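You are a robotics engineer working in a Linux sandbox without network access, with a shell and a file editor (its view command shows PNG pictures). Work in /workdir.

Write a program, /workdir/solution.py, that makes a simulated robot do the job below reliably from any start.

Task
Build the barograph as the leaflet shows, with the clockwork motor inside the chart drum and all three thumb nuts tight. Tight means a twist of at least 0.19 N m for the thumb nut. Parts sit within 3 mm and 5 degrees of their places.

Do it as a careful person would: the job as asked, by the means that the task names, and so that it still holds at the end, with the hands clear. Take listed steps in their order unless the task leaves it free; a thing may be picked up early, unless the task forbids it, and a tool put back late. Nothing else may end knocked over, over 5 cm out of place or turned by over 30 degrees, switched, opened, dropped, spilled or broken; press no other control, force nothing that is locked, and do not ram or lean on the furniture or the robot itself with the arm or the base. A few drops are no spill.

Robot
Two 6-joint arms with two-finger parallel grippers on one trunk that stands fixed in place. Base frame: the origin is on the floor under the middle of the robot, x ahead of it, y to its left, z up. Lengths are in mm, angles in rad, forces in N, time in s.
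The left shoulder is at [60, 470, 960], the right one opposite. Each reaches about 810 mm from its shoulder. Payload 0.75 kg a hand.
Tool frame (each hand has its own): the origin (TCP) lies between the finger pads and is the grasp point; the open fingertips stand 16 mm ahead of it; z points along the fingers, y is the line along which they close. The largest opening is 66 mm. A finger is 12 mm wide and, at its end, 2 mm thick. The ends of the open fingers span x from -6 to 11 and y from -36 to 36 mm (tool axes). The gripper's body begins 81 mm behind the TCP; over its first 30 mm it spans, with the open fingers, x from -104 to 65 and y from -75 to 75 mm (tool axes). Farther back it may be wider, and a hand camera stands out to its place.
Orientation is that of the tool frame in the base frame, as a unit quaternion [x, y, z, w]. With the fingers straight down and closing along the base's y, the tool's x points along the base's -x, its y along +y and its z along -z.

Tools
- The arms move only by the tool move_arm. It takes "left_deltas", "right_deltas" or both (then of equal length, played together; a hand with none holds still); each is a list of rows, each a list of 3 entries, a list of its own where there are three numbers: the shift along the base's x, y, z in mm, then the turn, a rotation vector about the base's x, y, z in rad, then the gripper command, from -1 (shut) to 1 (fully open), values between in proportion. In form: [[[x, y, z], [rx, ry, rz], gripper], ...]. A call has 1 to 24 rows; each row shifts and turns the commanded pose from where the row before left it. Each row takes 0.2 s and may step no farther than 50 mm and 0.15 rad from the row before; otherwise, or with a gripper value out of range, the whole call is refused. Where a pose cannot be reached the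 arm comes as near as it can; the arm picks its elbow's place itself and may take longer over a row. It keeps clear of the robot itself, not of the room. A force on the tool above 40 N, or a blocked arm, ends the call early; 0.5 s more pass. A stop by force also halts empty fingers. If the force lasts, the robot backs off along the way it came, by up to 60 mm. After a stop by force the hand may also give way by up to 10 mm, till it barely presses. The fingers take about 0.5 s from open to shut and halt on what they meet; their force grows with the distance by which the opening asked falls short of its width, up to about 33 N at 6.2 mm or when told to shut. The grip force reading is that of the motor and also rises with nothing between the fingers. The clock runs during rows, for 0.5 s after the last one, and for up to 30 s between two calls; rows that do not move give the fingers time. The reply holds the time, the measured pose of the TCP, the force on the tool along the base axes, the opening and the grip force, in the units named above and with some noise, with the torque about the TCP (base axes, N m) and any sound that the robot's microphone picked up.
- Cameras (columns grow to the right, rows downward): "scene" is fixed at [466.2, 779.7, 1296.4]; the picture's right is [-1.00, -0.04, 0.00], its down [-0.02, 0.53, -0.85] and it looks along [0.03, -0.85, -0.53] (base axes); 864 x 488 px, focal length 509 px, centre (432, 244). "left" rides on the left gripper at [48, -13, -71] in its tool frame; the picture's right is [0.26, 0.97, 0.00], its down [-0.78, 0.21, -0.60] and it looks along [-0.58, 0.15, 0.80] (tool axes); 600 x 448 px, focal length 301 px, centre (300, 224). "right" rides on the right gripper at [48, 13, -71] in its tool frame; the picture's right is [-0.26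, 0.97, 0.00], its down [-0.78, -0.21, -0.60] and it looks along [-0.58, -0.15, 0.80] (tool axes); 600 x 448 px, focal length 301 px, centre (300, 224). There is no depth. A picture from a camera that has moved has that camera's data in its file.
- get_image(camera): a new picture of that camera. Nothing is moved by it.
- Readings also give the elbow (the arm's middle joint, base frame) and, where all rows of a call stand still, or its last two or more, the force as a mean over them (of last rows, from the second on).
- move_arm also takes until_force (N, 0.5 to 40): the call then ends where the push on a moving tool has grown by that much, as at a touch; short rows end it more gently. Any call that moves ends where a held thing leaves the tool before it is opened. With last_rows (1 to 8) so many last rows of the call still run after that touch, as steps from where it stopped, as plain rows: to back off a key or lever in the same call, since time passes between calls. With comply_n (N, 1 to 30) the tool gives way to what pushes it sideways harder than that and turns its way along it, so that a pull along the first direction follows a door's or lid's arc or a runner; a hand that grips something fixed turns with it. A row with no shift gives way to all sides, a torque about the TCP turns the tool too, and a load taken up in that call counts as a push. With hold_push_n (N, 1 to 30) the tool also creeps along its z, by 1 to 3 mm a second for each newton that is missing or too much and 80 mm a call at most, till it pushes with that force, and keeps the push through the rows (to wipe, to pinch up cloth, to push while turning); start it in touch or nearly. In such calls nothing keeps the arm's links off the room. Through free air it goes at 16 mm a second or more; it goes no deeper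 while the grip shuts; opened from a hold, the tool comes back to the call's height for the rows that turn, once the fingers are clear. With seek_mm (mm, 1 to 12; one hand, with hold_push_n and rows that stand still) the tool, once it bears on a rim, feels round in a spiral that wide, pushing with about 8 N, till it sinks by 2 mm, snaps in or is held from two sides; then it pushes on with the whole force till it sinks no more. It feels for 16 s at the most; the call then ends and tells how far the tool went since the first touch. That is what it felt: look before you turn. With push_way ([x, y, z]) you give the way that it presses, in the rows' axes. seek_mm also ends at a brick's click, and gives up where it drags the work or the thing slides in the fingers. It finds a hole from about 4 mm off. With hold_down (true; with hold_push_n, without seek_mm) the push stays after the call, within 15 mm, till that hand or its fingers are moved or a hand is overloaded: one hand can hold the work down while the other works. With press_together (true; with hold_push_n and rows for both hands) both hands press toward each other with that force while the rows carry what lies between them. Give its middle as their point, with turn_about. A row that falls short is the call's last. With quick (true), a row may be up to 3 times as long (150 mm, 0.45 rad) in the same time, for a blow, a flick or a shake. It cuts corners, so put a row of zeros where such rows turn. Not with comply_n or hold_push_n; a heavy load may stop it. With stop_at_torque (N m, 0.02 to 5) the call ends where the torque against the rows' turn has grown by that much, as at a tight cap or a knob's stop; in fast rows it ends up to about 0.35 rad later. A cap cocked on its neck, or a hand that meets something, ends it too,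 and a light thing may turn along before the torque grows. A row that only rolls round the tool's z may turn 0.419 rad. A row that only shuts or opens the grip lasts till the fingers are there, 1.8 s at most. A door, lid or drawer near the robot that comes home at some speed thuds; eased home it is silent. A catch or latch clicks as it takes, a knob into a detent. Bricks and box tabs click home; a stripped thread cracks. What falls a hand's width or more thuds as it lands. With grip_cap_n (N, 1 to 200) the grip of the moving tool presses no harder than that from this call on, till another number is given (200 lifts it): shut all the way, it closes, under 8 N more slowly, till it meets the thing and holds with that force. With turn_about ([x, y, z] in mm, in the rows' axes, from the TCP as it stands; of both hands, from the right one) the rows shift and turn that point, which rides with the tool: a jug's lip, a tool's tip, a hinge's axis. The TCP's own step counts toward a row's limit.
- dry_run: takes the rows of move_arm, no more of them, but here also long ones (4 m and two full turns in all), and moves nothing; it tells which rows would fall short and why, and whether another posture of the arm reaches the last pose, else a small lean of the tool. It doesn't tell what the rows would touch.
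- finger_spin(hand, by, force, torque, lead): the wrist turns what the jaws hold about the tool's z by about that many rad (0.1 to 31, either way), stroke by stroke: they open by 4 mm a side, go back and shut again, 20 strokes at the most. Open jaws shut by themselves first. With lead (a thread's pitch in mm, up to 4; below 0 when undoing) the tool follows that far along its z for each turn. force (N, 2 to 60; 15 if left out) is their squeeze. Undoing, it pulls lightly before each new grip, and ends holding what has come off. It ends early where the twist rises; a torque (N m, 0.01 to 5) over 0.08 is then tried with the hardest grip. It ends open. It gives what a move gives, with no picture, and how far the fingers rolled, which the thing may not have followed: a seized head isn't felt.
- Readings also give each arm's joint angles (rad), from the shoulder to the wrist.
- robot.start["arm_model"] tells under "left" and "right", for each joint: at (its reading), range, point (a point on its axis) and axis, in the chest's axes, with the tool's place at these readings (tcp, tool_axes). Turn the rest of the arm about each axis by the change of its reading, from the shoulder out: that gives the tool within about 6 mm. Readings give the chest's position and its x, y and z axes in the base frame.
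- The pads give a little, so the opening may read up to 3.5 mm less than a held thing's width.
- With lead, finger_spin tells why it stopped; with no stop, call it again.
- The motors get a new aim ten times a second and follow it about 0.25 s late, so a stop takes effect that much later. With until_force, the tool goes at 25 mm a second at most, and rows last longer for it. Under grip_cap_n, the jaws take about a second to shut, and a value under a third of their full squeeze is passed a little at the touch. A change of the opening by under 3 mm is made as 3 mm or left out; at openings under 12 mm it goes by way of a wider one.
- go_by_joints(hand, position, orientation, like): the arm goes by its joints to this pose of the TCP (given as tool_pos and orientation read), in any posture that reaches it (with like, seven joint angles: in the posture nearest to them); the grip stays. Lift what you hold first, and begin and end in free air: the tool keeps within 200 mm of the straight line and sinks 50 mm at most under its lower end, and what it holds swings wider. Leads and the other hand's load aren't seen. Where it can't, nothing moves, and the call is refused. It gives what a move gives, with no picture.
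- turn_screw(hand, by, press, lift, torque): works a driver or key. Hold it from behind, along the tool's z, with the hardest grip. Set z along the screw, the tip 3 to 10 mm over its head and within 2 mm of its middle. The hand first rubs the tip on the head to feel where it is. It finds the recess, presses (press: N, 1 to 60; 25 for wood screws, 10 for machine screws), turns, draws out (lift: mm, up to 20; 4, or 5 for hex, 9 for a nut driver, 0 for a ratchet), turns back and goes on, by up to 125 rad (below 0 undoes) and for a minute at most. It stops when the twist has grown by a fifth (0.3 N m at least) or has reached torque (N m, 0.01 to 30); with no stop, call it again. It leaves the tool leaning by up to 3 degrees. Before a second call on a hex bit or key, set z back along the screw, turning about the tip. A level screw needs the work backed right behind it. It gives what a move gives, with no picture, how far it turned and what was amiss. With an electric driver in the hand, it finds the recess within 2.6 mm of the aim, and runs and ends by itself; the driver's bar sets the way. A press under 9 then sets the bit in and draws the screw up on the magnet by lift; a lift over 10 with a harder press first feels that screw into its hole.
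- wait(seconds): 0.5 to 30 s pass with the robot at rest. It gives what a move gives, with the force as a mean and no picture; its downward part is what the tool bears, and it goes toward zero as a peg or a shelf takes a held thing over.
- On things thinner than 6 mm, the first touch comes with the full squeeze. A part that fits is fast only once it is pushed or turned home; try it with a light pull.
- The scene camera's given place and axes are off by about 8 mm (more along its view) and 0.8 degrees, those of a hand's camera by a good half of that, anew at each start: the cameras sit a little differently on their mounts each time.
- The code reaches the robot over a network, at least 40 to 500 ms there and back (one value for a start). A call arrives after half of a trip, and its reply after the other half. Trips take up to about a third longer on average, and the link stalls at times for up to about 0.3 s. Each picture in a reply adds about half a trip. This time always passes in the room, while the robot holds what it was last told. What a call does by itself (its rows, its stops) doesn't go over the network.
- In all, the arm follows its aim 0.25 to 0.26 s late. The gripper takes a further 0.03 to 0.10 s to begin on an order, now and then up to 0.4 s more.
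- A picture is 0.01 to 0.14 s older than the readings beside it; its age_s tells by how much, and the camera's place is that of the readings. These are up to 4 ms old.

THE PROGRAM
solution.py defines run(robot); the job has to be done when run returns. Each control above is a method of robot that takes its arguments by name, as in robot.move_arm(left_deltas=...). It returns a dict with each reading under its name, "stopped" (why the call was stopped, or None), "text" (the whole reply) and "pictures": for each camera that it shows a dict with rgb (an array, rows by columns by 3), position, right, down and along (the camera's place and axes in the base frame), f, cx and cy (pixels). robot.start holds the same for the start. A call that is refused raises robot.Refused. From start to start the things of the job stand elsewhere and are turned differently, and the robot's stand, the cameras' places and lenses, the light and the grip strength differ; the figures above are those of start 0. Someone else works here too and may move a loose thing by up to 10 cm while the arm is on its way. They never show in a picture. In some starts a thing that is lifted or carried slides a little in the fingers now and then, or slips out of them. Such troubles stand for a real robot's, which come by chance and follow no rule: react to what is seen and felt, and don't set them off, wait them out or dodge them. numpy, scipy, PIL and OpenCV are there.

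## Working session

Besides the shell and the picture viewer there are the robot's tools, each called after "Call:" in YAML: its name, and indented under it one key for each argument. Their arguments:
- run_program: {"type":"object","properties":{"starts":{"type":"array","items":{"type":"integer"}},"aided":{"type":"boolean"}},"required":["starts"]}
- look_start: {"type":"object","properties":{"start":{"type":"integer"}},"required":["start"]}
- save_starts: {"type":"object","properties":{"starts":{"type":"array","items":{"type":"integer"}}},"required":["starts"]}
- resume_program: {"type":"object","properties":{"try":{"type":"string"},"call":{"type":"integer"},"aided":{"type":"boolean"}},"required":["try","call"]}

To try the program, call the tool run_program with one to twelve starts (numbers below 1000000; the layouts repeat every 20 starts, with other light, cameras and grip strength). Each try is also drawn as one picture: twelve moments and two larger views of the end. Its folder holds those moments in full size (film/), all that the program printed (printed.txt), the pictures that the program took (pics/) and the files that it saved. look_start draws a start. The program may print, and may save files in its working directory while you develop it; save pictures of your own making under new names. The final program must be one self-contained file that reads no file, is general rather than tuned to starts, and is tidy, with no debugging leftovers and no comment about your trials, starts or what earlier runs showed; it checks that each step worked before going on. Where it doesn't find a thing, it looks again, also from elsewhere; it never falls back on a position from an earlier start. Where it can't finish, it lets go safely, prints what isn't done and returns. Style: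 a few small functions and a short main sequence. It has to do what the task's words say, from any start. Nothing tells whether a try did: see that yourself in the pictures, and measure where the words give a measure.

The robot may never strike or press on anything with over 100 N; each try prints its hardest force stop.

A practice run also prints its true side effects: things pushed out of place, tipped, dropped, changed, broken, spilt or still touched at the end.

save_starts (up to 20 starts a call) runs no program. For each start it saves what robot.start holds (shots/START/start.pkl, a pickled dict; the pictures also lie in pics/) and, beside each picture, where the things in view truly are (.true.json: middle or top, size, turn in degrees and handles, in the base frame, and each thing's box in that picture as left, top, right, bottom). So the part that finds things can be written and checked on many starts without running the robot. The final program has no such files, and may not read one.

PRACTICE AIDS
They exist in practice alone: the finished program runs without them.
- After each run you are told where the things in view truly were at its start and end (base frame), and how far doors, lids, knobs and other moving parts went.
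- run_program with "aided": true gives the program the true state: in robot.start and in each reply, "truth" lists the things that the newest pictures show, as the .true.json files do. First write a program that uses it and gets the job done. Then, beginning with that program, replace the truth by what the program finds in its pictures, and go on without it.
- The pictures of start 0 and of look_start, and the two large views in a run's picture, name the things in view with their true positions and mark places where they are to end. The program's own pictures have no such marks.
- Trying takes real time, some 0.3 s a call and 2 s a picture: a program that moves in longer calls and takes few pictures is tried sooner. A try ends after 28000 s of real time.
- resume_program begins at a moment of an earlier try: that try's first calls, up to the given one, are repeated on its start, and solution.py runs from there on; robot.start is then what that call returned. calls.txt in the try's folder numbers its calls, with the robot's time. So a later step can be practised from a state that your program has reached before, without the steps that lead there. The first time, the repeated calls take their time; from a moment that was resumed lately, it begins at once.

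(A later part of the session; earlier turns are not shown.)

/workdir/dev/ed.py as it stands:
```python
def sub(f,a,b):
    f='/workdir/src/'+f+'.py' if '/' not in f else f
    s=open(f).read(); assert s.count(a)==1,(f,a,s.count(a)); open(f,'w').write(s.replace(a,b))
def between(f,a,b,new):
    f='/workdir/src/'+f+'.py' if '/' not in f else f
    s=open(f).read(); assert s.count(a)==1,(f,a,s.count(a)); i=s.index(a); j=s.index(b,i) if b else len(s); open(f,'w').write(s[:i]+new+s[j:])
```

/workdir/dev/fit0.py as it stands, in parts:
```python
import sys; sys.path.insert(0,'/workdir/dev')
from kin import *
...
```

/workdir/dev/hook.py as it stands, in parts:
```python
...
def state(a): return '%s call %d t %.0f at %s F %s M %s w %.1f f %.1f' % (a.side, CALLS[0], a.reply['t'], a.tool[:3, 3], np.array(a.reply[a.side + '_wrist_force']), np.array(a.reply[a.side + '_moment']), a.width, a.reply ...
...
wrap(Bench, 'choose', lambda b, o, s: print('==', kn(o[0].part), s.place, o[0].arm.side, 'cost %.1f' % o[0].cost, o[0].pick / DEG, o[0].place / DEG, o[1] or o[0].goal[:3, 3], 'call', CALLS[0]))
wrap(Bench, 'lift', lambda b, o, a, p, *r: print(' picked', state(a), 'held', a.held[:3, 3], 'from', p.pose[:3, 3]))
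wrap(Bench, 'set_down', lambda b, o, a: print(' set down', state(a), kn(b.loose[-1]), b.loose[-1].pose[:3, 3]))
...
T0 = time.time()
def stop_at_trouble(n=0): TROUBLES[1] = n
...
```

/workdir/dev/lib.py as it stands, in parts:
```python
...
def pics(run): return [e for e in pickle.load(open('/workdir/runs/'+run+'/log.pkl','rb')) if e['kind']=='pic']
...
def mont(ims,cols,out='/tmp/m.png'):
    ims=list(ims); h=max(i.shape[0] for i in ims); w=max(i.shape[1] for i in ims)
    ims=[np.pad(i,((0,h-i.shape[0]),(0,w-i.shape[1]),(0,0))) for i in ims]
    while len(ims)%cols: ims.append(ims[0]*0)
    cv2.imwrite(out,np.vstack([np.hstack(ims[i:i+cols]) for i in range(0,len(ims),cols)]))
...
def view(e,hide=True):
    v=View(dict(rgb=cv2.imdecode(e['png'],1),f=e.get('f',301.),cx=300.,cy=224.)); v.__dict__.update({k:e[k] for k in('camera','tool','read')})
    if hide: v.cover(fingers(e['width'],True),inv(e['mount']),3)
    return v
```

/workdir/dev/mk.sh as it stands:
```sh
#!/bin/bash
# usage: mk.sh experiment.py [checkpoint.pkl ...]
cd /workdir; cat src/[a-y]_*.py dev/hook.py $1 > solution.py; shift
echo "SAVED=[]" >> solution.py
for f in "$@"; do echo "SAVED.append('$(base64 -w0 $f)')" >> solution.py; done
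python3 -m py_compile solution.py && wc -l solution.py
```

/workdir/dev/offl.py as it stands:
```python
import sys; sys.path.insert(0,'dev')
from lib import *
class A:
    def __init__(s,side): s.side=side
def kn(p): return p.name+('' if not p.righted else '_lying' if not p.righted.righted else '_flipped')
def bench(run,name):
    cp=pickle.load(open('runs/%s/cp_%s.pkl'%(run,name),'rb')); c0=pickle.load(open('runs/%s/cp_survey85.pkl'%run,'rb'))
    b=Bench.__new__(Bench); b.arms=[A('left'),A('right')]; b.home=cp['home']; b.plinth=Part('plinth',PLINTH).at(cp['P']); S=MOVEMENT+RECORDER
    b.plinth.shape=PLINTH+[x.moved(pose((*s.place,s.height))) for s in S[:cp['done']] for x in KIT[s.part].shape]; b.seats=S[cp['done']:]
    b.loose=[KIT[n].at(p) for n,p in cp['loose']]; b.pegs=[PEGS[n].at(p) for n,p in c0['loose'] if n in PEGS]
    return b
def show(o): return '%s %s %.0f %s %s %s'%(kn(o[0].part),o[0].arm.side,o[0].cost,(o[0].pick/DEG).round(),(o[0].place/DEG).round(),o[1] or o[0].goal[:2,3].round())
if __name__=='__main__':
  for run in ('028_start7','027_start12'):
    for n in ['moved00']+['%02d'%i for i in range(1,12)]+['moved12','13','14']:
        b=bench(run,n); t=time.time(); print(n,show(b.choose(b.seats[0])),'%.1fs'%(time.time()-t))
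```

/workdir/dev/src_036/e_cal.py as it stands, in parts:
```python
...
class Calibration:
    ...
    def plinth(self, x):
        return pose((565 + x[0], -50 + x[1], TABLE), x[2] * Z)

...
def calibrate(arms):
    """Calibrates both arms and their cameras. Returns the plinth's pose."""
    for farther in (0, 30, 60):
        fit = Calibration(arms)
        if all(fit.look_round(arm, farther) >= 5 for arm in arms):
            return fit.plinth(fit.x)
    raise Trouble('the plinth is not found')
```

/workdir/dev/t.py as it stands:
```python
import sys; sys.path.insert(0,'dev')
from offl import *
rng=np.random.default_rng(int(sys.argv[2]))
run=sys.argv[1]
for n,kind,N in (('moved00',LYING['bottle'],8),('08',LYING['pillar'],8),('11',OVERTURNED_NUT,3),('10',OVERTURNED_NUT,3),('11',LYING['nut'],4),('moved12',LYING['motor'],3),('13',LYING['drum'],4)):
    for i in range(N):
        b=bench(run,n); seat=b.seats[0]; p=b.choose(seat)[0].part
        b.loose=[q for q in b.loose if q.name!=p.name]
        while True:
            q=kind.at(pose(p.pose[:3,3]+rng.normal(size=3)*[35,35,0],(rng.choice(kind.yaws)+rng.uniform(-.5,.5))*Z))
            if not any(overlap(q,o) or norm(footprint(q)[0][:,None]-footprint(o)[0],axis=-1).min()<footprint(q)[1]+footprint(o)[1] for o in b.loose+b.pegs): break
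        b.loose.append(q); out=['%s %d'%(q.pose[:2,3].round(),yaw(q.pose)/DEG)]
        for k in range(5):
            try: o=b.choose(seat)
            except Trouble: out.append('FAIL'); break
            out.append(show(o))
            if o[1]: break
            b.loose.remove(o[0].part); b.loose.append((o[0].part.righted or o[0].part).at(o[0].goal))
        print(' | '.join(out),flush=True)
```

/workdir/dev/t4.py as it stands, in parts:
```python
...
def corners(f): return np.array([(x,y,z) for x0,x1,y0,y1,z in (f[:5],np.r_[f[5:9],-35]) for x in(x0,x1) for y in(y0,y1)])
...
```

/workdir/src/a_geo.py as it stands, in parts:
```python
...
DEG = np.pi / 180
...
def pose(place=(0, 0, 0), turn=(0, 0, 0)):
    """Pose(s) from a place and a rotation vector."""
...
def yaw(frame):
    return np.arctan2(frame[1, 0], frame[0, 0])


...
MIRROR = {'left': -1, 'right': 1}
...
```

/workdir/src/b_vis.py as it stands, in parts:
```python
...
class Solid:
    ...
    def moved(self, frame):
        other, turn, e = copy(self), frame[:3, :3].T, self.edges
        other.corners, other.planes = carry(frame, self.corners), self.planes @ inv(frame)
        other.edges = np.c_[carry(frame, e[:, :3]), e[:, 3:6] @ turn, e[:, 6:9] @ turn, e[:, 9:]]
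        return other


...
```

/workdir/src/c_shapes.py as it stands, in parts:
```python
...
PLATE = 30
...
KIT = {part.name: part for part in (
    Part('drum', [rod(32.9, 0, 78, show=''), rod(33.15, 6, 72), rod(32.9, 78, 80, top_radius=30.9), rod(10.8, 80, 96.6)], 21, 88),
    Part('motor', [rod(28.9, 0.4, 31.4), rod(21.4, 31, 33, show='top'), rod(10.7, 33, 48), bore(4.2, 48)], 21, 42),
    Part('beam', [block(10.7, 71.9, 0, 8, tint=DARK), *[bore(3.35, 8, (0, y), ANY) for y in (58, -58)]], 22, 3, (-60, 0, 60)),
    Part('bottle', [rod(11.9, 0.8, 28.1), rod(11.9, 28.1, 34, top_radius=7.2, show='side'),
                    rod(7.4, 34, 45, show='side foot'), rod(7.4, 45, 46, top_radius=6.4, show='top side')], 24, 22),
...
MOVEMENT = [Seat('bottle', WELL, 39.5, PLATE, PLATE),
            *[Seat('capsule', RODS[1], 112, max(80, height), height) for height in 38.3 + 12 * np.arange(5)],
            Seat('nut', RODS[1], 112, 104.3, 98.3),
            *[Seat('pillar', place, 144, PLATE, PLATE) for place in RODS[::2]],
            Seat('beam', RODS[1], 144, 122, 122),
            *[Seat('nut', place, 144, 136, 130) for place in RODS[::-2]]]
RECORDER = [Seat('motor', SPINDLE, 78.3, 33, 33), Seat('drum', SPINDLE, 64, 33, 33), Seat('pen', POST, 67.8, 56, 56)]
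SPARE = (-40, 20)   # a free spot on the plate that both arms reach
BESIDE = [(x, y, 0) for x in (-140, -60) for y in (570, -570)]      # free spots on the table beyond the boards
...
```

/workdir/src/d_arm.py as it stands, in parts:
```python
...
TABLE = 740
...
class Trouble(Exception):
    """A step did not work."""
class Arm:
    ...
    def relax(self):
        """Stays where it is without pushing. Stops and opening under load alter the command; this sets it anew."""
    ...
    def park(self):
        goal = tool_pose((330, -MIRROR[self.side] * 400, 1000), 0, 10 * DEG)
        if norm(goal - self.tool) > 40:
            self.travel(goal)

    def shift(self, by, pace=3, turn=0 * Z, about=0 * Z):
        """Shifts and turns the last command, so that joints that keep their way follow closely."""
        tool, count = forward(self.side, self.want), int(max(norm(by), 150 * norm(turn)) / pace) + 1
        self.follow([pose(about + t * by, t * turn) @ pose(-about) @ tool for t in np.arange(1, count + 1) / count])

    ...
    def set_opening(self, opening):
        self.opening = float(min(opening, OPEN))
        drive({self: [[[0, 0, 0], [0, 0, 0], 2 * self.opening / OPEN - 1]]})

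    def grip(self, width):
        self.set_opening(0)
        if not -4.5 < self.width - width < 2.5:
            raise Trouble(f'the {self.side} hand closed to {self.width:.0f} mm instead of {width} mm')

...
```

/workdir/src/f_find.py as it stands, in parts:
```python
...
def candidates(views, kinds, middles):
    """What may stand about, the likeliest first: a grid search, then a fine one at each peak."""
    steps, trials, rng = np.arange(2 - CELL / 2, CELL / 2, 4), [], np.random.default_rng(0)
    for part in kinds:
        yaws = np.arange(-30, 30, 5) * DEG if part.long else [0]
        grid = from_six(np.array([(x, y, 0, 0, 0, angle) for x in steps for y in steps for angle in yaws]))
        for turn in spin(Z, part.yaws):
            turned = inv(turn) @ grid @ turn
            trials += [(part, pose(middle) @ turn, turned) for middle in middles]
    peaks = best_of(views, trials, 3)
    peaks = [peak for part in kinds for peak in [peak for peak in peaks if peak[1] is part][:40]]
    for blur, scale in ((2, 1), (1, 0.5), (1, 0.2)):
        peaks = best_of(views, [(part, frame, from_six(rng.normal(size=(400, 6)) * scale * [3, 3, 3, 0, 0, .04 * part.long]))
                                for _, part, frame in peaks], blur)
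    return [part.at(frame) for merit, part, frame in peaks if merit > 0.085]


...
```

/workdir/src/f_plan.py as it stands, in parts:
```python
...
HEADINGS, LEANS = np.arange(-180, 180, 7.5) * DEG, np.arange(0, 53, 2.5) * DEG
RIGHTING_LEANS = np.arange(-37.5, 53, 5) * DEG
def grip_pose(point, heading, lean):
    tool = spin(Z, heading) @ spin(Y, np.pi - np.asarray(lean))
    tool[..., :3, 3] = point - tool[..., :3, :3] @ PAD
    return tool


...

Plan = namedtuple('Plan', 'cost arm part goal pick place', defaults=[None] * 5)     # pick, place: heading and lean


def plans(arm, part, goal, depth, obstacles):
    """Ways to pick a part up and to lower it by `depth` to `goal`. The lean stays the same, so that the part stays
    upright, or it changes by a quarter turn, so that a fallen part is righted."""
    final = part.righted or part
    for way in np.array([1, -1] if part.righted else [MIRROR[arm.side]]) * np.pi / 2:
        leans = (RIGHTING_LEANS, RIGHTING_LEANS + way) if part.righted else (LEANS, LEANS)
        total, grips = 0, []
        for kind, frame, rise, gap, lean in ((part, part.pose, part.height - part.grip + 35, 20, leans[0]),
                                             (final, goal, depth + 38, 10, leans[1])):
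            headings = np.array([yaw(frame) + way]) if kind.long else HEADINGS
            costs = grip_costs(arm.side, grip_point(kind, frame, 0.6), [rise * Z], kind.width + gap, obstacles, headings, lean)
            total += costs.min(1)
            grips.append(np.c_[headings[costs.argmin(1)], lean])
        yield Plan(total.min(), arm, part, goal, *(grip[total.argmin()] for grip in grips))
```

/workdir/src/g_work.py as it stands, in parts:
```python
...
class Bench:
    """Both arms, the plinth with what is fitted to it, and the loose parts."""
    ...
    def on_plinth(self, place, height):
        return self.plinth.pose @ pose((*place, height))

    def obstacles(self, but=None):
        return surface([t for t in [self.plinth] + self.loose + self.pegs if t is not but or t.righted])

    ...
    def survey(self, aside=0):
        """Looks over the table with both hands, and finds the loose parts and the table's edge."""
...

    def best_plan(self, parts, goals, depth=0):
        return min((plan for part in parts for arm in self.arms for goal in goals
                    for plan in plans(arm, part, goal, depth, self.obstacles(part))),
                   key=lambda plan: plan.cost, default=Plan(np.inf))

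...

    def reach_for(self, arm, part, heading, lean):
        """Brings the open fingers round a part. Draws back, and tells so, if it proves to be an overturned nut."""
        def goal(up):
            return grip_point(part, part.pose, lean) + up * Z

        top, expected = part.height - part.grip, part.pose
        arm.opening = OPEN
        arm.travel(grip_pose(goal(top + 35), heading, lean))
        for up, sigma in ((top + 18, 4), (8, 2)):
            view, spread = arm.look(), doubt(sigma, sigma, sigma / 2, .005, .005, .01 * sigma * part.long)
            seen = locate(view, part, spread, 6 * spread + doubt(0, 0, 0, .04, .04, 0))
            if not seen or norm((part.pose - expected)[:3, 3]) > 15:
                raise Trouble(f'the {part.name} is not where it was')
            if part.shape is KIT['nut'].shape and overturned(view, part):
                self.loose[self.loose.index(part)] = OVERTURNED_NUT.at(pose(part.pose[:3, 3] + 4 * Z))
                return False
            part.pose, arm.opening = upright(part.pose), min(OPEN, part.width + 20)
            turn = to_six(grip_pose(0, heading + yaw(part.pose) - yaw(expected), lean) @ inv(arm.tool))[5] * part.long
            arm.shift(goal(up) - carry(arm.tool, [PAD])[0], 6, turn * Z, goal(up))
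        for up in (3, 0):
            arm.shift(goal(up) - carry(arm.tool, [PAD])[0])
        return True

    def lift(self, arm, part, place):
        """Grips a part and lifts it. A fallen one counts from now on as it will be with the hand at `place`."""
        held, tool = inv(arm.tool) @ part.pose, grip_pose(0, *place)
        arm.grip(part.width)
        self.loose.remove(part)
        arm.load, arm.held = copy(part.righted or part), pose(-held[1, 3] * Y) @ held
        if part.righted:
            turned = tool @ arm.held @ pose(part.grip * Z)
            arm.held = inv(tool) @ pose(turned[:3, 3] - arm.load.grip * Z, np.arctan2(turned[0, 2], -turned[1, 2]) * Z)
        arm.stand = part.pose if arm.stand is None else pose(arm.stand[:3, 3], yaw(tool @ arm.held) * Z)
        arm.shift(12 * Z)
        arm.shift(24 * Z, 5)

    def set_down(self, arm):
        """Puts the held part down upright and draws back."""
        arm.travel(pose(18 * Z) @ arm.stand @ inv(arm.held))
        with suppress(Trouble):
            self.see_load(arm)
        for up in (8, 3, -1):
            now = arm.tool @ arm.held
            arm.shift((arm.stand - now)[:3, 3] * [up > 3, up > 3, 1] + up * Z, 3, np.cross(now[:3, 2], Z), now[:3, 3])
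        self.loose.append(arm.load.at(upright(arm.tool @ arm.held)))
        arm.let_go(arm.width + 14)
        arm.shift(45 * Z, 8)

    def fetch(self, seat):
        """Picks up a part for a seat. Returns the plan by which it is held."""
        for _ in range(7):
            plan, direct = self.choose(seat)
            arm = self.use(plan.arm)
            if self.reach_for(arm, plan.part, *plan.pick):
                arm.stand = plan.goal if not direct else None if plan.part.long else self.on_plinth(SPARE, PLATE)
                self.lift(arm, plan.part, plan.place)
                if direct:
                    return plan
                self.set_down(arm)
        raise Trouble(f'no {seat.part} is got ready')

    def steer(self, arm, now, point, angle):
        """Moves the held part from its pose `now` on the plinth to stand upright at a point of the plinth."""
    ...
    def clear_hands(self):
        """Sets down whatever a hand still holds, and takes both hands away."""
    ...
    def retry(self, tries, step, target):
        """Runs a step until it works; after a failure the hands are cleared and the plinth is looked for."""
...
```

```bash
cd /workdir; python3 - <<'E'
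import sys; sys.path.insert(0,'/workdir/dev')
from ed import *
between('f_plan','def plans(','        total, grips','''def plans(arm, part, goal, depth, righting, obstacles):
    """Ways to pick a part up and to lower it by `depth` to `goal`. The lean stays the same, so that the part stays
    as it is, or it changes by a quarter turn, so that a fallen part is righted."""
    final = part.righted if righting else part
    for way in np.array([MIRROR[arm.side]] if depth else [1, -1]) * np.pi / 2:
        leans = (RIGHTING_LEANS, RIGHTING_LEANS + way) if righting else (LEANS, LEANS)
''')
between('g_work','    def best_plan(','    def reach_for','''    def best_plan(self, parts, goals, depth=0, righting=False):
        return min((plan for part in parts for arm in self.arms for goal in goals
                    for plan in plans(arm, part, goal, depth, righting, self.obstacles(part))),
                   key=lambda plan: plan.cost, default=Plan(np.inf))

    def choose(self, seat):
        """The least awkward next move toward filling a seat, and whether it leads straight there: a part that has
        fallen over or stands awkwardly is first put down elsewhere. What stands on the plinth comes first."""
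        parts = [part for part in self.loose if part.name == seat.part]
        on_plate = [part for part in parts if part.pose[2, 3] > TABLE + 24]
        parts, beside = on_plate or parts, pose(self.home[:3, 3] + BESIDE)
        standing = [part for part in parts if not part.righted]
        plan = self.best_plan(standing, [self.on_plinth(seat.place, seat.release)], seat.entry - seat.release)
        if plan.cost < 60 and (on_plate or seat.part != 'nut' or plan.place[1] < 31 * DEG):     # nuts are hard to see edge-on
            return plan, True
        for some, goals, righting, limit in (
                ([part for part in standing if not part.long], [self.on_plinth(SPARE, PLATE)], False, 60),
                ([part for part in parts if part.righted], beside, True, 70), (parts, beside, False, np.inf)):
            plan = self.best_plan(some, goals, righting=righting)
            if plan.cost < limit:
                return plan, False
        raise Trouble(f'no {seat.part} is found within reach')

''')
sub('f_plan',"'cost arm part goal pick place', defaults=[None] * 5)","'cost arm part final goal pick place', defaults=[None] * 6)")
sub('f_plan',"arm, part, goal, *(grip","arm, part, final, goal, *(grip")
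between('g_work','    def lift(','    def set_down','''    def lift(self, plan, stand):
        """Grips a part and lifts it; it may be put down at `stand`. One that is to be righted counts as such from now on."""
        arm, part, tool = plan.arm, plan.part, grip_pose(0, *plan.place)
        held = inv(arm.tool) @ part.pose
        arm.grip(part.width)
        self.loose.remove(part)
        arm.load, arm.held = copy(plan.final), pose(-held[1, 3] * Y) @ held
        if plan.final is not part:
            turned = tool @ arm.held @ pose(part.grip * Z)
            arm.held = inv(tool) @ pose(turned[:3, 3] - arm.load.grip * Z, np.arctan2(turned[0, 2], -turned[1, 2]) * Z)
        arm.stand = part.pose if stand is None else pose(stand[:3, 3], yaw(tool @ arm.held) * Z)
        arm.shift(12 * Z)
        arm.shift(24 * Z, 5)

''')
sub('g_work','''                arm.stand = plan.goal if not direct else None if plan.part.long else self.on_plinth(SPARE, PLATE)
                self.lift(arm, plan.part, plan.place)
                if direct:
                    return plan
                self.set_down(arm)
''','''                if direct:
                    self.lift(plan, None if plan.part.long else self.on_plinth(SPARE, PLATE))
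                    return plan
                self.lift(plan, plan.goal)
                self.set_down(arm)
''')
H='/workdir/dev/hook.py'
sub(H,"lambda b, o, a, p, *r: print(' picked', state(a), 'held', a.held[:3, 3], 'from', p.pose[:3, 3]))","lambda b, o, p, *r: print(' picked', state(p.arm), 'held', p.arm.held[:3, 3], 'from', p.part.pose[:3, 3]))")
E
sed -i 's/(o\[0\].part.righted or o\[0\].part)/o[0].final/' dev/t.py
python3 dev/t.py 028_start7 0 > /tmp/a.txt & python3 dev/t.py 027_start12 1 > /tmp/b.txt; wait; cat /tmp/a.txt /tmp/b.txt | sed 's/  */ /g; s/\.//g' | grep -v "nut_fl" | grep -E "FAIL|lying.*lying" | cut -c1-150
```

```text
[ 404 -472] 79 | bottle_lying right 3 [-11 0] [-90 0] [ 396 -675] | bottle_lying right 16 [ 90 -38] [60 52] [ 476 -675] | bottle right 3 [-22 12] [98 
[ 672 -314] -96 | pillar_lying right 7 [-6 18] [90 18] [ 476 -675] | pillar_lying right 10 [-90 38] [-30 -52] [ 396 -675] | pillar right 1 [-30 0] [60
[ 654 -383] -64 | pillar_lying right 16 [26 5] [90 5] [ 476 -675] | pillar_lying right 10 [-90 38] [-30 -52] [ 396 -675] | pillar right 1 [-30 0] [60 
[ 596 -375] -5 | pillar_lying right 24 [85 15] [90 15] [ 476 -675] | pillar_lying right 10 [-90 38] [-30 -52] [ 396 -675] | pillar right 1 [-30 0] [60
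[ 639 -316] -3 | pillar_lying right 8 [87 18] [90 18] [ 476 -675] | pillar_lying right 10 [-90 38] [-30 -52] [ 396 -675] | pillar right 1 [-30 0] [60 
[ 655 -356] -31 | pillar_lying right 19 [59 7] [90 7] [ 476 -675] | pillar_lying right 10 [-90 38] [-30 -52] [ 396 -675] | pillar right 1 [-30 0] [60 
[ 626 -337] -130 | pillar_lying right 40 [-40 30] [90 30] [ 476 -675] | pillar_lying right 10 [-90 38] [-30 -52] [ 396 -675] | pillar right 1 [-30 0] 
[344 292] 65 | nut_lying left 3 [-24 0] [-90 0] [396 465] | nut_lying left 44 [-90 52] [ 0 -37] [396 465] | nut left 7 [60 30] [-52 30] True
[672 177] -98 | FAIL
[666 211] -72 | FAIL
[622 201] 164 | FAIL
[630 220] -137 | FAIL
[ 471 -414] 79 | bottle_lying right 8 [-11 0] [-90 0] [ 453 -622] | bottle_lying right 16 [ 90 -38] [68 52] [ 533 -622] | bottle right 3 [-15 15] [75 
[ 470 -442] 106 | bottle_lying right 3 [17 0] [-90 0] [ 453 -622] | bottle_lying right 16 [ 90 -38] [68 52] [ 533 -622] | bottle right 3 [-15 15] [75 
[ 666 -322] -47 | pillar_lying right 33 [42 25] [90 25] [ 533 -622] | pillar_lying right 9 [-90 42] [-22 -47] [ 453 -622] | pillar right 1 [-22 0] [0 
[ 633 -294] -139 | pillar_lying right 28 [-49 15] [90 15] [ 533 -622] | pillar_lying right 9 [-90 42] [-22 -47] [ 453 -622] | pillar right 1 [-22 0] [
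[ 717 -298] -14 | FAIL
[ 685 -293] -154 | FAIL
[ 672 -330] -77 | pillar_lying right 41 [13 12] [90 12] [ 533 -622] | pillar_lying right 9 [-90 42] [-22 -47] [ 453 -622] | pillar right 1 [-22 0] [0 
[ 617 -243] -89 | pillar_lying right 4 [0 7] [90 7] [ 533 -622] | pillar_lying right 9 [-90 42] [-22 -47] [ 453 -622] | pillar right 1 [-22 0] [0 0] T
[ 673 -308] -50 | FAIL
[477 320] 49 | nut_lying left 3 [-40 0] [-90 0] [533 518] | nut_lying left 44 [-90 52] [ 7 -37] [453 518] | nut left 6 [-45 28] [-52 28] True
[614 274] -24 | motor_lying left 40 [66 0] [90 0] [453 518] | motor_lying left 31 [ 90 -28] [-105 63] [533 518] | motor left 7 [45 38] [-38 38] True
[618 200] -143 | FAIL
[643 300] -49 | FAIL
[677 309] -168 | FAIL
[607 338] -123 | FAIL
```

```bash
cd /workdir; python3 - <<'E'
import sys; sys.path.insert(0,'/workdir/dev')
from ed import *
sub('f_find','''        yaws = np.arange(-30, 30, 5) * DEG if part.long else [0]
''','''        count = min(12, int(abs(part.corners[:, :2]).max() / 6) + 1) if part.long else 1
        yaws = ((np.arange(count) + 0.5) / count - 0.5) * 60 * DEG
''')
E
cat > dev/x17.py <<'E'
DROP = [False]
RNG = np.random.default_rng(int(time.time() * 1000) % 100000)
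_enter = Bench.enter
def _enter2(b, arm, *a):
    if DROP[0]:
        DROP[0] = False; h = RNG.uniform(5, 80); arm.shift(h * Z, 12); arm.set_opening(arm.width + 9); arm.relax(); print('DROPPED from %.0f' % (36 + h), arm.load.name)
        arm.load = arm.held = None
        raise Trouble('dropped on purpose')
    return _enter(b, arm, *a)
Bench.enter = _enter2
def drop_test(b, order):
    S = MOVEMENT + RECORDER
    for i in order:
        if i == 'home': b.retry(4, b.move_plinth, b.home); continue
        b.seats.remove(S[i]); b.seats.insert(0, S[i]); DROP[0] = True; print('-- real %.0f cpu %.0f' % (time.time() - T0, time.process_time()))
        try:
            b.retry(3, b.fit, S[i]); b.seats.pop(0); print('RECOVERED', S[i].part)
            b.plinth.shape = b.plinth.shape + [s.moved(pose((*S[i].place, S[i].height))) for s in KIT[S[i].part].shape]
        except Trouble:
            print('GAVE UP', S[i].part); b.clear_hands()
def begin(robot):
    b = Bench(robot)
    for arm in b.arms: arm.relax(); arm.park()
    b.home = b.plinth.pose = calibrate(b.arms); b.survey()
    b.retry(4, b.move_plinth, pose(-min(125, b.room - 20) * X) @ b.home)
    return b
def main(robot):
    stop_at_trouble(99)
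    drop_test(begin(robot), [0, 10, 7, 8])
E
dev/mk.sh dev/x17.py
```

```text
1370 solution.py
```

Call:
run_program:
  starts: [3,6]
  aided: true

```text
start 3: the program ran to its end; ended at 1255 s after 643 calls; force stops 0; side effects: none; picture: runs/036_start3/film.png
truly, at the start (base frame, mm): aneroid capsule middle [479.0, 193.0, 754.0], turned -87.0 degrees; aneroid capsule middle [475.0, 263.0, 754.0], turned -87.0 degrees; aneroid capsule middle [554.0, 197.0, 754.0], turned -87.0 degrees; aneroid capsule middle [550.0, 267.0, 754.0], turned -87.0 degrees; aneroid capsule middle [546.0, 337.0, 754.0], turned -87.0 degrees; brass pillar middle [668.0, -312.0, 794.0], turned -95.0 degrees; brass pillar middle [663.0, -372.0, 794.0], turned -95.0 degrees; cross beam middle [523.0, -364.0, 760.0], turned -95.0 degrees; clockwork motor middle [658.0, 202.0, 772.0], turned -87.0 degrees; chart drum middle [652.0, 312.0, 796.0], turned -87.0 degrees; pen arm middle [588.0, -385.0, 770.0], turned -95.0 degrees; ink bottle middle [452.0, -428.0, 771.0], turned -95.0 degrees; thumb nut middle [464.0, -294.0, 755.0], turned -95.0 degrees; thumb nut middle [459.0, -354.0, 755.0], turned -95.0 degrees; thumb nut middle [471.0, 336.0, 755.0], turned -87.0 degrees; barograph plinth middle [592.0, -50.0, 812.0], turned -90.0 degrees
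truly, at the end (base frame, mm): aneroid capsule middle [479.0, 193.0, 754.0], turned -87.0 degrees; aneroid capsule middle [475.0, 263.0, 754.0], turned -87.0 degrees; aneroid capsule middle [554.0, 197.0, 754.0], turned -87.0 degrees; aneroid capsule middle [550.0, 267.0, 754.0], turned -87.0 degrees; aneroid capsule middle [546.0, 337.0, 754.0], turned -87.0 degrees; brass pillar middle [432.0, -29.0, 816.0], turned -68.0 degrees; brass pillar middle [492.0, -16.0, 816.0], turned -67.0 degrees; cross beam middle [518.0, -366.0, 760.0], turned -95.0 degrees; clockwork motor middle [658.0, 202.0, 772.0], turned -87.0 degrees; chart drum middle [652.0, 312.0, 796.0], turned -87.0 degrees; pen arm middle [583.0, -386.0, 770.0], turned -95.0 degrees; ink bottle middle [515.0, -177.0, 793.0], turned 39.0 degrees; thumb nut middle [488.0, -290.0, 755.0], turned -40.0 degrees; thumb nut middle [490.0, -132.0, 883.0], turned -83.0 degrees; thumb nut middle [471.0, 336.0, 755.0], turned -87.0 degrees; barograph pen board middle [552.0, -379.0, 757.0], turned -95.0 degrees

start 6: the program ran to its end; ended at 1234 s after 567 calls; force stops 0; side effects: none; picture: runs/036_start6/film.png
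truly, at the start (base frame, mm): aneroid capsule middle [452.0, 199.0, 754.0], turned -94.0 degrees; aneroid capsule middle [457.0, 269.0, 754.0], turned -94.0 degrees; aneroid capsule middle [527.0, 193.0, 754.0], turned -94.0 degrees; aneroid capsule middle [532.0, 263.0, 754.0], turned -94.0 degrees; aneroid capsule middle [537.0, 333.0, 754.0], turned -94.0 degrees; brass pillar middle [615.0, -342.0, 794.0], turned -99.0 degrees; brass pillar middle [606.0, -401.0, 794.0], turned -99.0 degrees; cross beam middle [467.0, -384.0, 760.0], turned -99.0 degrees; clockwork motor middle [632.0, 186.0, 772.0], turned -94.0 degrees; chart drum middle [640.0, 295.0, 796.0], turned -94.0 degrees; pen arm middle [530.0, -409.0, 770.0], turned -99.0 degrees; ink bottle middle [391.0, -443.0, 771.0], turned -99.0 degrees; thumb nut middle [413.0, -309.0, 755.0], turned -99.0 degrees; thumb nut middle [403.0, -369.0, 755.0], turned -99.0 degrees; thumb nut middle [463.0, 342.0, 755.0], turned -94.0 degrees; barograph plinth middle [542.0, -50.0, 812.0], turned -90.0 degrees
truly, at the end (base frame, mm): aneroid capsule middle [452.0, 199.0, 754.0], turned -94.0 degrees; aneroid capsule middle [457.0, 269.0, 754.0], turned -94.0 degrees; aneroid capsule middle [527.0, 193.0, 754.0], turned -94.0 degrees; aneroid capsule middle [532.0, 263.0, 754.0], turned -94.0 degrees; aneroid capsule middle [537.0, 333.0, 754.0], turned -94.0 degrees; brass pillar middle [443.0, -133.0, 816.0], turned -68.0 degrees; brass pillar middle [444.0, -17.0, 816.0], turned -61.0 degrees; cross beam middle [463.0, -385.0, 760.0], turned -99.0 degrees; clockwork motor middle [632.0, 186.0, 772.0], turned -94.0 degrees; chart drum middle [640.0, 295.0, 796.0], turned -94.0 degrees; pen arm middle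 [527.0, -410.0, 770.0], turned -99.0 degrees; ink bottle middle [468.0, -178.0, 793.0], turned -66.0 degrees; thumb nut middle [408.0, -311.0, 755.0], turned -95.0 degrees; thumb nut middle [400.0, -370.0, 755.0], turned -99.0 degrees; thumb nut middle [463.0, 342.0, 755.0], turned -94.0 degrees; barograph plinth middle [423.0, -50.0, 812.0], turned -91.0 degrees
```

```bash
cd /workdir; for s in 3 6; do echo "#### $s"; grep -E "^==|DROPPED|RECOVERED|GAVE|TROUBLE|tilted|set down|hub|sits|feel|^--|^real|Error|STOPPED|TEXT" runs/036_start$s/out.txt | grep -v "   fit" | cut -c1-170; done
```

```text
#### 3
   tilted set()
-- real 528 cpu 100
== bottle (45, -128) right cost 4.1 [37.5 12.5] [97.5 12.5] True call 125
DROPPED from 95 bottle
!! TROUBLE fit dropped on purpose pic 33 fit 35 ['left call 140 t 235 at [330.16 399.73 999.1 ] F [ 7.8 -2.1  1.5] M [-0.13 -0.15 -0.03] w 39.7 f 0.1', 'right call 140 t 
   tilted set()
== bottle (45, -128) right cost 4.2 [-30.   12.5] [97.5 12.5] True call 193
  feel right call 219 t 424 at [ 516.62 -177.02  805.86] F [-1.1 -1.8  0.6] M [ 0.06 -0.27 -0.03] w 22.4 f 26.9
 sits True [0.53, 0.53, 0.22] [ -0.74  -0.26 -16.7    1.19  -1.96  -0.  ] ('[-1.  0. 53.] yaw 39.0 tilt 0;', ([471.0, -49.0, 812.0], -90.0))
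RECOVERED bottle
-- real 1034 cpu 231
== nut (20, -83) right cost 0.1 [22.5  0. ] [37.5  0. ] True call 230
  hub 0.000
  hub -0.002
DROPPED from 42 nut
!! TROUBLE fit dropped on purpose pic 60 fit 98 ['left call 244 t 320 at [330.05 400.04 999.71] F [ 7.9 -2.   1.4] M [-0.08 -0.15 -0.02] w 65.6 f 0.1', 'right call 244 t 
   tilted {('thumb nut', (491.0, -290.0, 755.0), -40.0, 180)}
== nut (20, -83) right cost 0.0 [15.  0.] [37.5  0. ] True call 298
  hub 0.009
  hub -0.002
  feel right call 320 t 605 at [ 492.48 -131.08  893.03] F [-3.2 -4.   2.7] M [-0.08  0.17  0.  ] w 24.3 f 26.4
 sits True [0.66, 0.66, 0.67] [ 0.04  0.22 -0.22 -0.25  0.04  0.  ] ('[  0.4   0.3 143. ] yaw -69.0 tilt 0;', ([471.0, -49.0, 812.0], -91.0))
RECOVERED nut
-- real 1493 cpu 347
== pillar (20, 33) right cost 4.5 [ 7.5 27.5] [45.  27.5] True call 328
DROPPED from 62 pillar
!! TROUBLE fit dropped on purpose pic 85 fit 149 ['left call 342 t 508 at [329.46 399.42 998.82] F [ 8.  -2.5  1.3] M [-0.06 -0.12  0.03] w 65.6 f 0.1', 'right call 342 t
   tilted {('thumb nut', (491.0, -290.0, 755.0), -40.0, 180)}
== pillar (20, 33) right cost 4.6 [ 7.5 27.5] [45.  27.5] True call 395
  feel right call 419 t 785 at [492.5  -16.34 958.92] F [-0.5  1.3  1.9] M [-0.23  0.05  0.02] w 16.3 f 26.7
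 sits True [0.57, 0.57, 0.62] [ 0.75  0.62 -0.21  0.31 -0.67 -0.  ] ('[ 0.4  0.4 76. ] yaw -67.0 tilt 0;', ([471.0, -49.0, 812.0], -91.0))
RECOVERED pillar
-- real 2104 cpu 611
== pillar (20, -83) right cost 22.4 [75.  52.5] [97.5 52.5] True call 430
DROPPED from 53 pillar
!! TROUBLE fit dropped on purpose pic 112 fit 212 ['left call 444 t 682 at [329.96 400.42 999.64] F [ 8.3 -2.   1.3] M [-0.09 -0.17 -0.04] w 65.6 f 0.1', 'right call 444 
   tilted {('thumb nut', (489.0, -290.0, 755.0), -40.0, 180)}
== pillar (20, -83) right cost 21.9 [15.  17.5] [45.  17.5] True call 498
  feel right call 524 t 986 at [ 497.27 -126.16  972.7 ] F [ 0.6  0.5 13.3] M [-0.2   0.04  0.03] w 16.3 f 27.1
  feel right call 526 t 993 at [ 501.23 -122.12  971.42] F [ 4.2  4.1 15.9] M [-0.27  0.24 -0.05] w 16.3 f 27.1
  feel right call 541 t 1026 at [ 494.09 -130.21  970.13] F [ 0.9  1.8 13.8] M [-0.25  0.26  0.04] w 16.3 f 26.7
  feel right call 543 t 1034 at [ 497.78 -126.4   969.34] F [-1.3 -0.4 13.4] M [-0.05  0.08 -0.01] w 16.3 f 27.0
  feel right call 556 t 1064 at [ 497.18 -129.64  967.82] F [-2.1 -1.5 11.2] M [ 0.06 -0.24 -0.08] w 16.3 f 27.1
  feel right call 558 t 1071 at [ 501.42 -126.26  967.27] F [ 0.9 -0.3 12.6] M [ 0.   -0.27 -0.09] w 16.3 f 26.8
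!! TROUBLE fit the plinth is not where it was pic 152 fit 362 ['left call 559 t 878 at [330.16 400.55 999.  ] F [ 8.2 -3.1  1.3] M [-0.11 -0.17  0.02] w 65.6 f 0.1', 'rig
 set down right call 571 t 1097 at [427.48 -34.76 884.65] F [-2.4 -1.1 -6.8] M [ 0.1  -0.25 -0.06] w 30.1 f 0.0 pillar [433.58 -30.17 768.93]
 sits False [0.08, 0.07, 0.21] [-0.97  0.4   6.53 -2.02 -4.66  0.  ] ('', ([471.0, -49.0, 812.0], -91.0))
   tilted {('thumb nut', (488.0, -290.0, 755.0), -40.0, 180)}
== pillar_lying (20, -83) left cost 29.5 [-86.76  -7.5 ] [-97.5  82.5] [533.26 519.69 740.  ] call 633
!! TROUBLE fit the pillar is not where it was pic 172 fit 389 ['left call 637 t 1244 at [432.45 224.27 797.72] F [ 2.4 -1.5  3.7] M [ 0.05  0.18 -0.01] w 65.6 f 0.1', 'ri
GAVE UP pillar
real 3348 s cpu 1054 s calls 643 pics 172
#### 6
   tilted set()
-- real 592 cpu 105
== bottle (45, -128) right cost 4.6 [60.  12.5] [97.5 12.5] True call 126
DROPPED from 98 bottle
!! TROUBLE fit dropped on purpose pic 33 fit 35 ['left call 141 t 266 at [329.62 399.9  999.51] F [ 6.6 -3.   0.5] M [-0.15 -0.17  0.01] w 39.6 f 0.1', 'right call 141 t 
   tilted set()
== bottle (45, -128) right cost 4.6 [60.  12.5] [97.5 12.5] True call 194
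  feel right call 221 t 482 at [ 467.86 -175.47  807.59] F [-0.2 -1.2  1.8] M [-0.09  0.01  0.02] w 22.4 f 25.1
 sits True [0.58, 0.58, 0.16] [ -0.77  -0.07 -16.81   0.6   -2.22   0.  ] ('[ 1.2  0.8 53. ] yaw -66.0 tilt 0;', ([423.0, -50.0, 812.0], -91.0))
RECOVERED bottle
-- real 1134 cpu 231
== nut (20, -83) right cost 0.1 [22.5  0. ] [45.  0.] True call 232
  hub 0.002
  hub 0.009
DROPPED from 60 nut
!! TROUBLE fit dropped on purpose pic 61 fit 104 ['left call 246 t 367 at [329.31 400.91 999.23] F [ 7.3 -2.2  1.4] M [-0.12 -0.06 -0.06] w 65.7 f 0.0', 'right call 246 t
   tilted {('thumb nut', (412.0, -312.0, 765.0), -98.0, 27)}
== nut (20, -83) right cost 0.1 [22.5  0. ] [45.  0.] True call 300
!! TROUBLE fit the nut is not where it was pic 77 fit 110 ['left call 303 t 580 at [ 329.93  400.21 1000.13] F [ 7.  -3.3  1.4] M [ 0.01 -0.21 -0.05] w 65.7 f 0.1', 'righ
   tilted {('thumb nut', (412.0, -312.0, 765.0), -98.0, 27)}
== nut (20, -83) right cost 0.1 [22.5  0. ] [45.  0.] True call 358
!! TROUBLE fit the nut is not where it was pic 93 fit 116 ['left call 361 t 710 at [ 329.91  400.91 1000.03] F [ 6.1 -3.   1.2] M [ 0.   -0.17  0.  ] w 65.7 f 0.2', 'righ
GAVE UP nut
-- real 1922 cpu 539
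== pillar (20, 33) right cost 3.6 [ 7.5 20. ] [52.5 20. ] True call 367
DROPPED from 113 pillar
!! TROUBLE fit dropped on purpose pic 95 fit 122 ['left call 381 t 710 at [ 329.91  400.91 1000.03] F [ 6.1 -3.   1.2] M [ 0.   -0.17  0.  ] w 65.7 f 0.2', 'right call 38
   tilted set()
== pillar (20, 33) right cost 3.6 [ 7.5 20. ] [52.5 20. ] True call 430
  feel right call 456 t 988 at [444.97 -13.05 957.27] F [1.3 3.2 3.8] M [-0.38  0.24  0.01] w 16.4 f 24.9
 sits True [0.56, 0.56, 0.62] [ 0.87  0.58 -0.18  0.35 -0.56 -0.  ] ('[ 0.4  0.4 76. ] yaw -61.0 tilt 0;', ([423.0, -50.0, 812.0], -91.0))
RECOVERED pillar
-- real 2528 cpu 767
== pillar (20, -83) right cost 1.2 [15.   2.5] [15.   2.5] True call 467
   TEXT 480 heard: thud
DROPPED from 96 pillar
!! TROUBLE fit dropped on purpose pic 123 fit 191 ['left call 481 t 868 at [ 330.4   400.61 1000.5 ] F [ 7.7 -3.   1.2] M [ 0.   -0.05 -0.05] w 65.7 f 0.1', 'right call 4
   tilted set()
== pillar (20, -83) right cost 1.0 [15.   2.5] [45.   2.5] True call 530
  feel right call 554 t 1206 at [ 446.23 -128.59  954.52] F [3.1 2.1 2.5] M [-0.31  0.25  0.01] w 16.4 f 25.2
 sits True [0.64, 0.64, 0.66] [ 0.31  0.71 -0.11  0.15 -0.01 -0.  ] ('[ 1.4  0.4 76. ] yaw -68.0 tilt 0;', ([423.0, -50.0, 812.0], -91.0))
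RECOVERED pillar
real 3122 s cpu 968 s calls 567 pics 149
```

```bash
cd /workdir; grep -A32 "survey room.*call 633" runs/036_start3/out.txt | grep -E "pillar" | cut -c1-200; grep -B12 "TROUBLE fit the plinth" runs/036_start3/out.txt | cut -c1-170;  grep -A38 "survey room.*call 300" runs/036_start6/out.txt | grep -E "nut|fit" | cut -c1-200; cat > dev/t.py <<'E'
import sys; sys.path.insert(0,'dev')
from lib import *
L=pics('036_start6'); M=pics('036_start3')
ims=[view(e).rgb[::-1,::-1,::-1] for e in (L[76],L[92],M[151],M[-2],M[-8],M[-9])]
mont(ims,3)
E
python3 dev/t.py
```

```text
   pillar_lying (array([431.8, 229.7, 736. ]), np.float64(-176.8), array([-60., 246.]))
   peaks pillar 0.141@430,-23,762 0.076@469,-53,772 0.071@388,44,754 0.070@651,183,739 0.064@572,-470,751 0.062@417,81,755 0.061@667,220,735
   peaks pillar_lying 0.170@431,229,735 0.166@523,-365,748 0.151@515,-416,753 0.150@527,-314,748 0.146@517,139,749 0.144@520,-392,748 0.134@471,116,751
== pillar_lying (20, -83) left cost 29.5 [-86.76  -7.5 ] [-97.5  82.5] [533.26 519.69 740.  ] call 633
!! TROUBLE fit the pillar is not where it was pic 172 fit 389 ['left call 637 t 1244 at [432.45 224.27 797.72] F [ 2.4 -1.5  3.7] M [ 0.05  0.18 -0.01] w 65.6 f 0.1', 'right call 637 t 1236 at [ 331.4
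Trouble: the pillar is not where it was
GAVE UP pillar
   fit 353 pic 150 see_plinth n=27 share 0.46 moved [-0.12 -1.58  0.34  0.02 -0.2  -0.03] sd [1.72 2.45 1.51 0.65 0.55 1.1 ]
  m 150 [6.13 2.63 5.74] tilt [1.45 1.87]  held [59.53  0.39 50.79] w 16.3 q [0.44, 0.44, 0.74, 0.44, 0.44, 0.46] [0.6]
  feel right call 558 t 1071 at [ 501.42 -126.26  967.27] F [ 0.9 -0.3 12.6] M [ 0.   -0.27 -0.09] w 16.3 f 26.8
   fit 354 pic 151 see_load n=2 share 0.40 moved [-0.85 -0.79  1.07 -0.51  0.29  0.  ] sd [1.45 0.37 0.2  0.35 1.08 0.68]
   fit 355 pic 151 see_load n=2 share 0.40 moved [-0.82 -0.79  1.08 -0.51  0.29  0.  ] sd [1.44 0.37 0.2  0.35 1.08 0.68]
   fit 356 pic 151 see_load n=2 share 0.74 moved [-8.26 -2.42  1.42 -2.02  6.83 -0.04] sd [1.17 0.16 0.35 0.2  1.47 0.68]
   fit 357 pic 151 see_plinth n=27 share 0.29 moved [-0.45  0.08 -0.22 -0.   -0.01  0.02] sd [0.91 1.59 0.87 0.28 0.27 0.45]
   fit 358 pic 151 see_plinth n=27 share 0.30 moved [-0.46  0.05 -0.27 -0.   -0.01  0.02] sd [0.91 1.59 0.87 0.28 0.27 0.45]
   fit 359 pic 151 see_plinth n=27 share 0.33 moved [-0.24 -0.92 -0.92  0.02 -0.03 -0.01] sd [2.11 3.7  1.97 0.68 0.65 1.1 ]
   fit 360 pic 151 see_plinth n=27 share 0.29 moved [-0.54 -0.16 -0.12  0.    0.01  0.1 ] sd [2.08 3.03 1.46 0.28 0.28 2.83]
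   fit 361 pic 151 see_plinth n=27 share 0.16 moved [ 4.42 36.06  0.37 -0.02  0.01  1.49] sd [1.14 2.44 1.25 0.28 0.28 0.53]
   fit 362 pic 151 see_plinth n=27 share 0.13 moved [64.81 11.99 -2.63  0.26 -0.07  5.85] sd [1.27 0.64 0.68 0.15 0.48 0.46]
!! TROUBLE fit the plinth is not where it was pic 152 fit 362 ['left call 559 t 878 at [330.16 400.55 999.  ] F [ 8.2 -3.1  1.3] M [-0.11 -0.17  0.02] w 65.6 f 0.1', 'rig
   nut (array([461.6, 344.9, 746.3]), np.float64(0.0), array([-1.,  3.]))
   nut (array([ 402.2, -368.3,  748. ]), np.float64(0.0), array([2., 2.]))
   nut (array([ 413.6, -310.3,  756.4]), np.float64(0.0), array([2., 2.]))
   peaks nut 0.283@461,344,746 0.279@402,-368,748 0.175@413,-310,756 0.104@474,-325,749 0.100@518,-496,743 0.090@456,-441,748 0.079@391,-443,740
   peaks nut_lying 0.142@416,-308,750 0.136@462,345,742 0.129@614,-340,745 0.128@609,-398,741 0.113@404,-370,743 0.111@476,-320,743 0.087@647,174,757
   tilted {('thumb nut', (412.0, -312.0, 765.0), -98.0, 27)}
== nut (20, -83) right cost 0.1 [22.5  0. ] [45.  0.] True call 300
   fit 108 pic 76 reach_for n=4 share 0.25 moved [-1.7  -0.34  0.46  0.01 -0.01 -0.  ] sd [0.34 0.16 0.84 0.28 0.28 0.  ]
   fit 109 pic 76 reach_for n=4 share 0.25 moved [-1.67 -0.31  0.41  0.01 -0.02 -0.  ] sd [0.34 0.16 0.84 0.28 0.28 0.  ]
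   fit 110 pic 76 reach_for n=4 share 0.26 moved [-1.62 -0.15  0.56  0.84 -0.58 -0.  ] sd [0.64 0.35 1.03 1.68 1.63 0.  ]
!! TROUBLE fit the nut is not where it was pic 77 fit 110 ['left call 303 t 580 at [ 329.93  400.21 1000.13] F [ 7.  -3.3  1.4] M [ 0.01 -0.21 -0.05] w 65.7 f 0.1', 'right call 303 t 650 at [ 416.52 -
Trouble: the nut is not where it was
   fit 111 pic 77 see_plinth n=21 share 0.63 moved [-0.05 -0.08  0.33  0.04  0.05 -0.03] sd [0.25 0.1  0.2  0.09 0.11 0.11]
   fit 112 pic 77 see_plinth n=21 share 0.63 moved [-0.04 -0.08  0.33  0.04  0.05 -0.03] sd [0.25 0.1  0.2  0.09 0.11 0.11]
   fit 113 pic 77 see_plinth n=21 share 0.63 moved [-0.07 -0.08  0.33  0.05  0.07 -0.03] sd [0.25 0.1  0.2  0.09 0.12 0.11]
```

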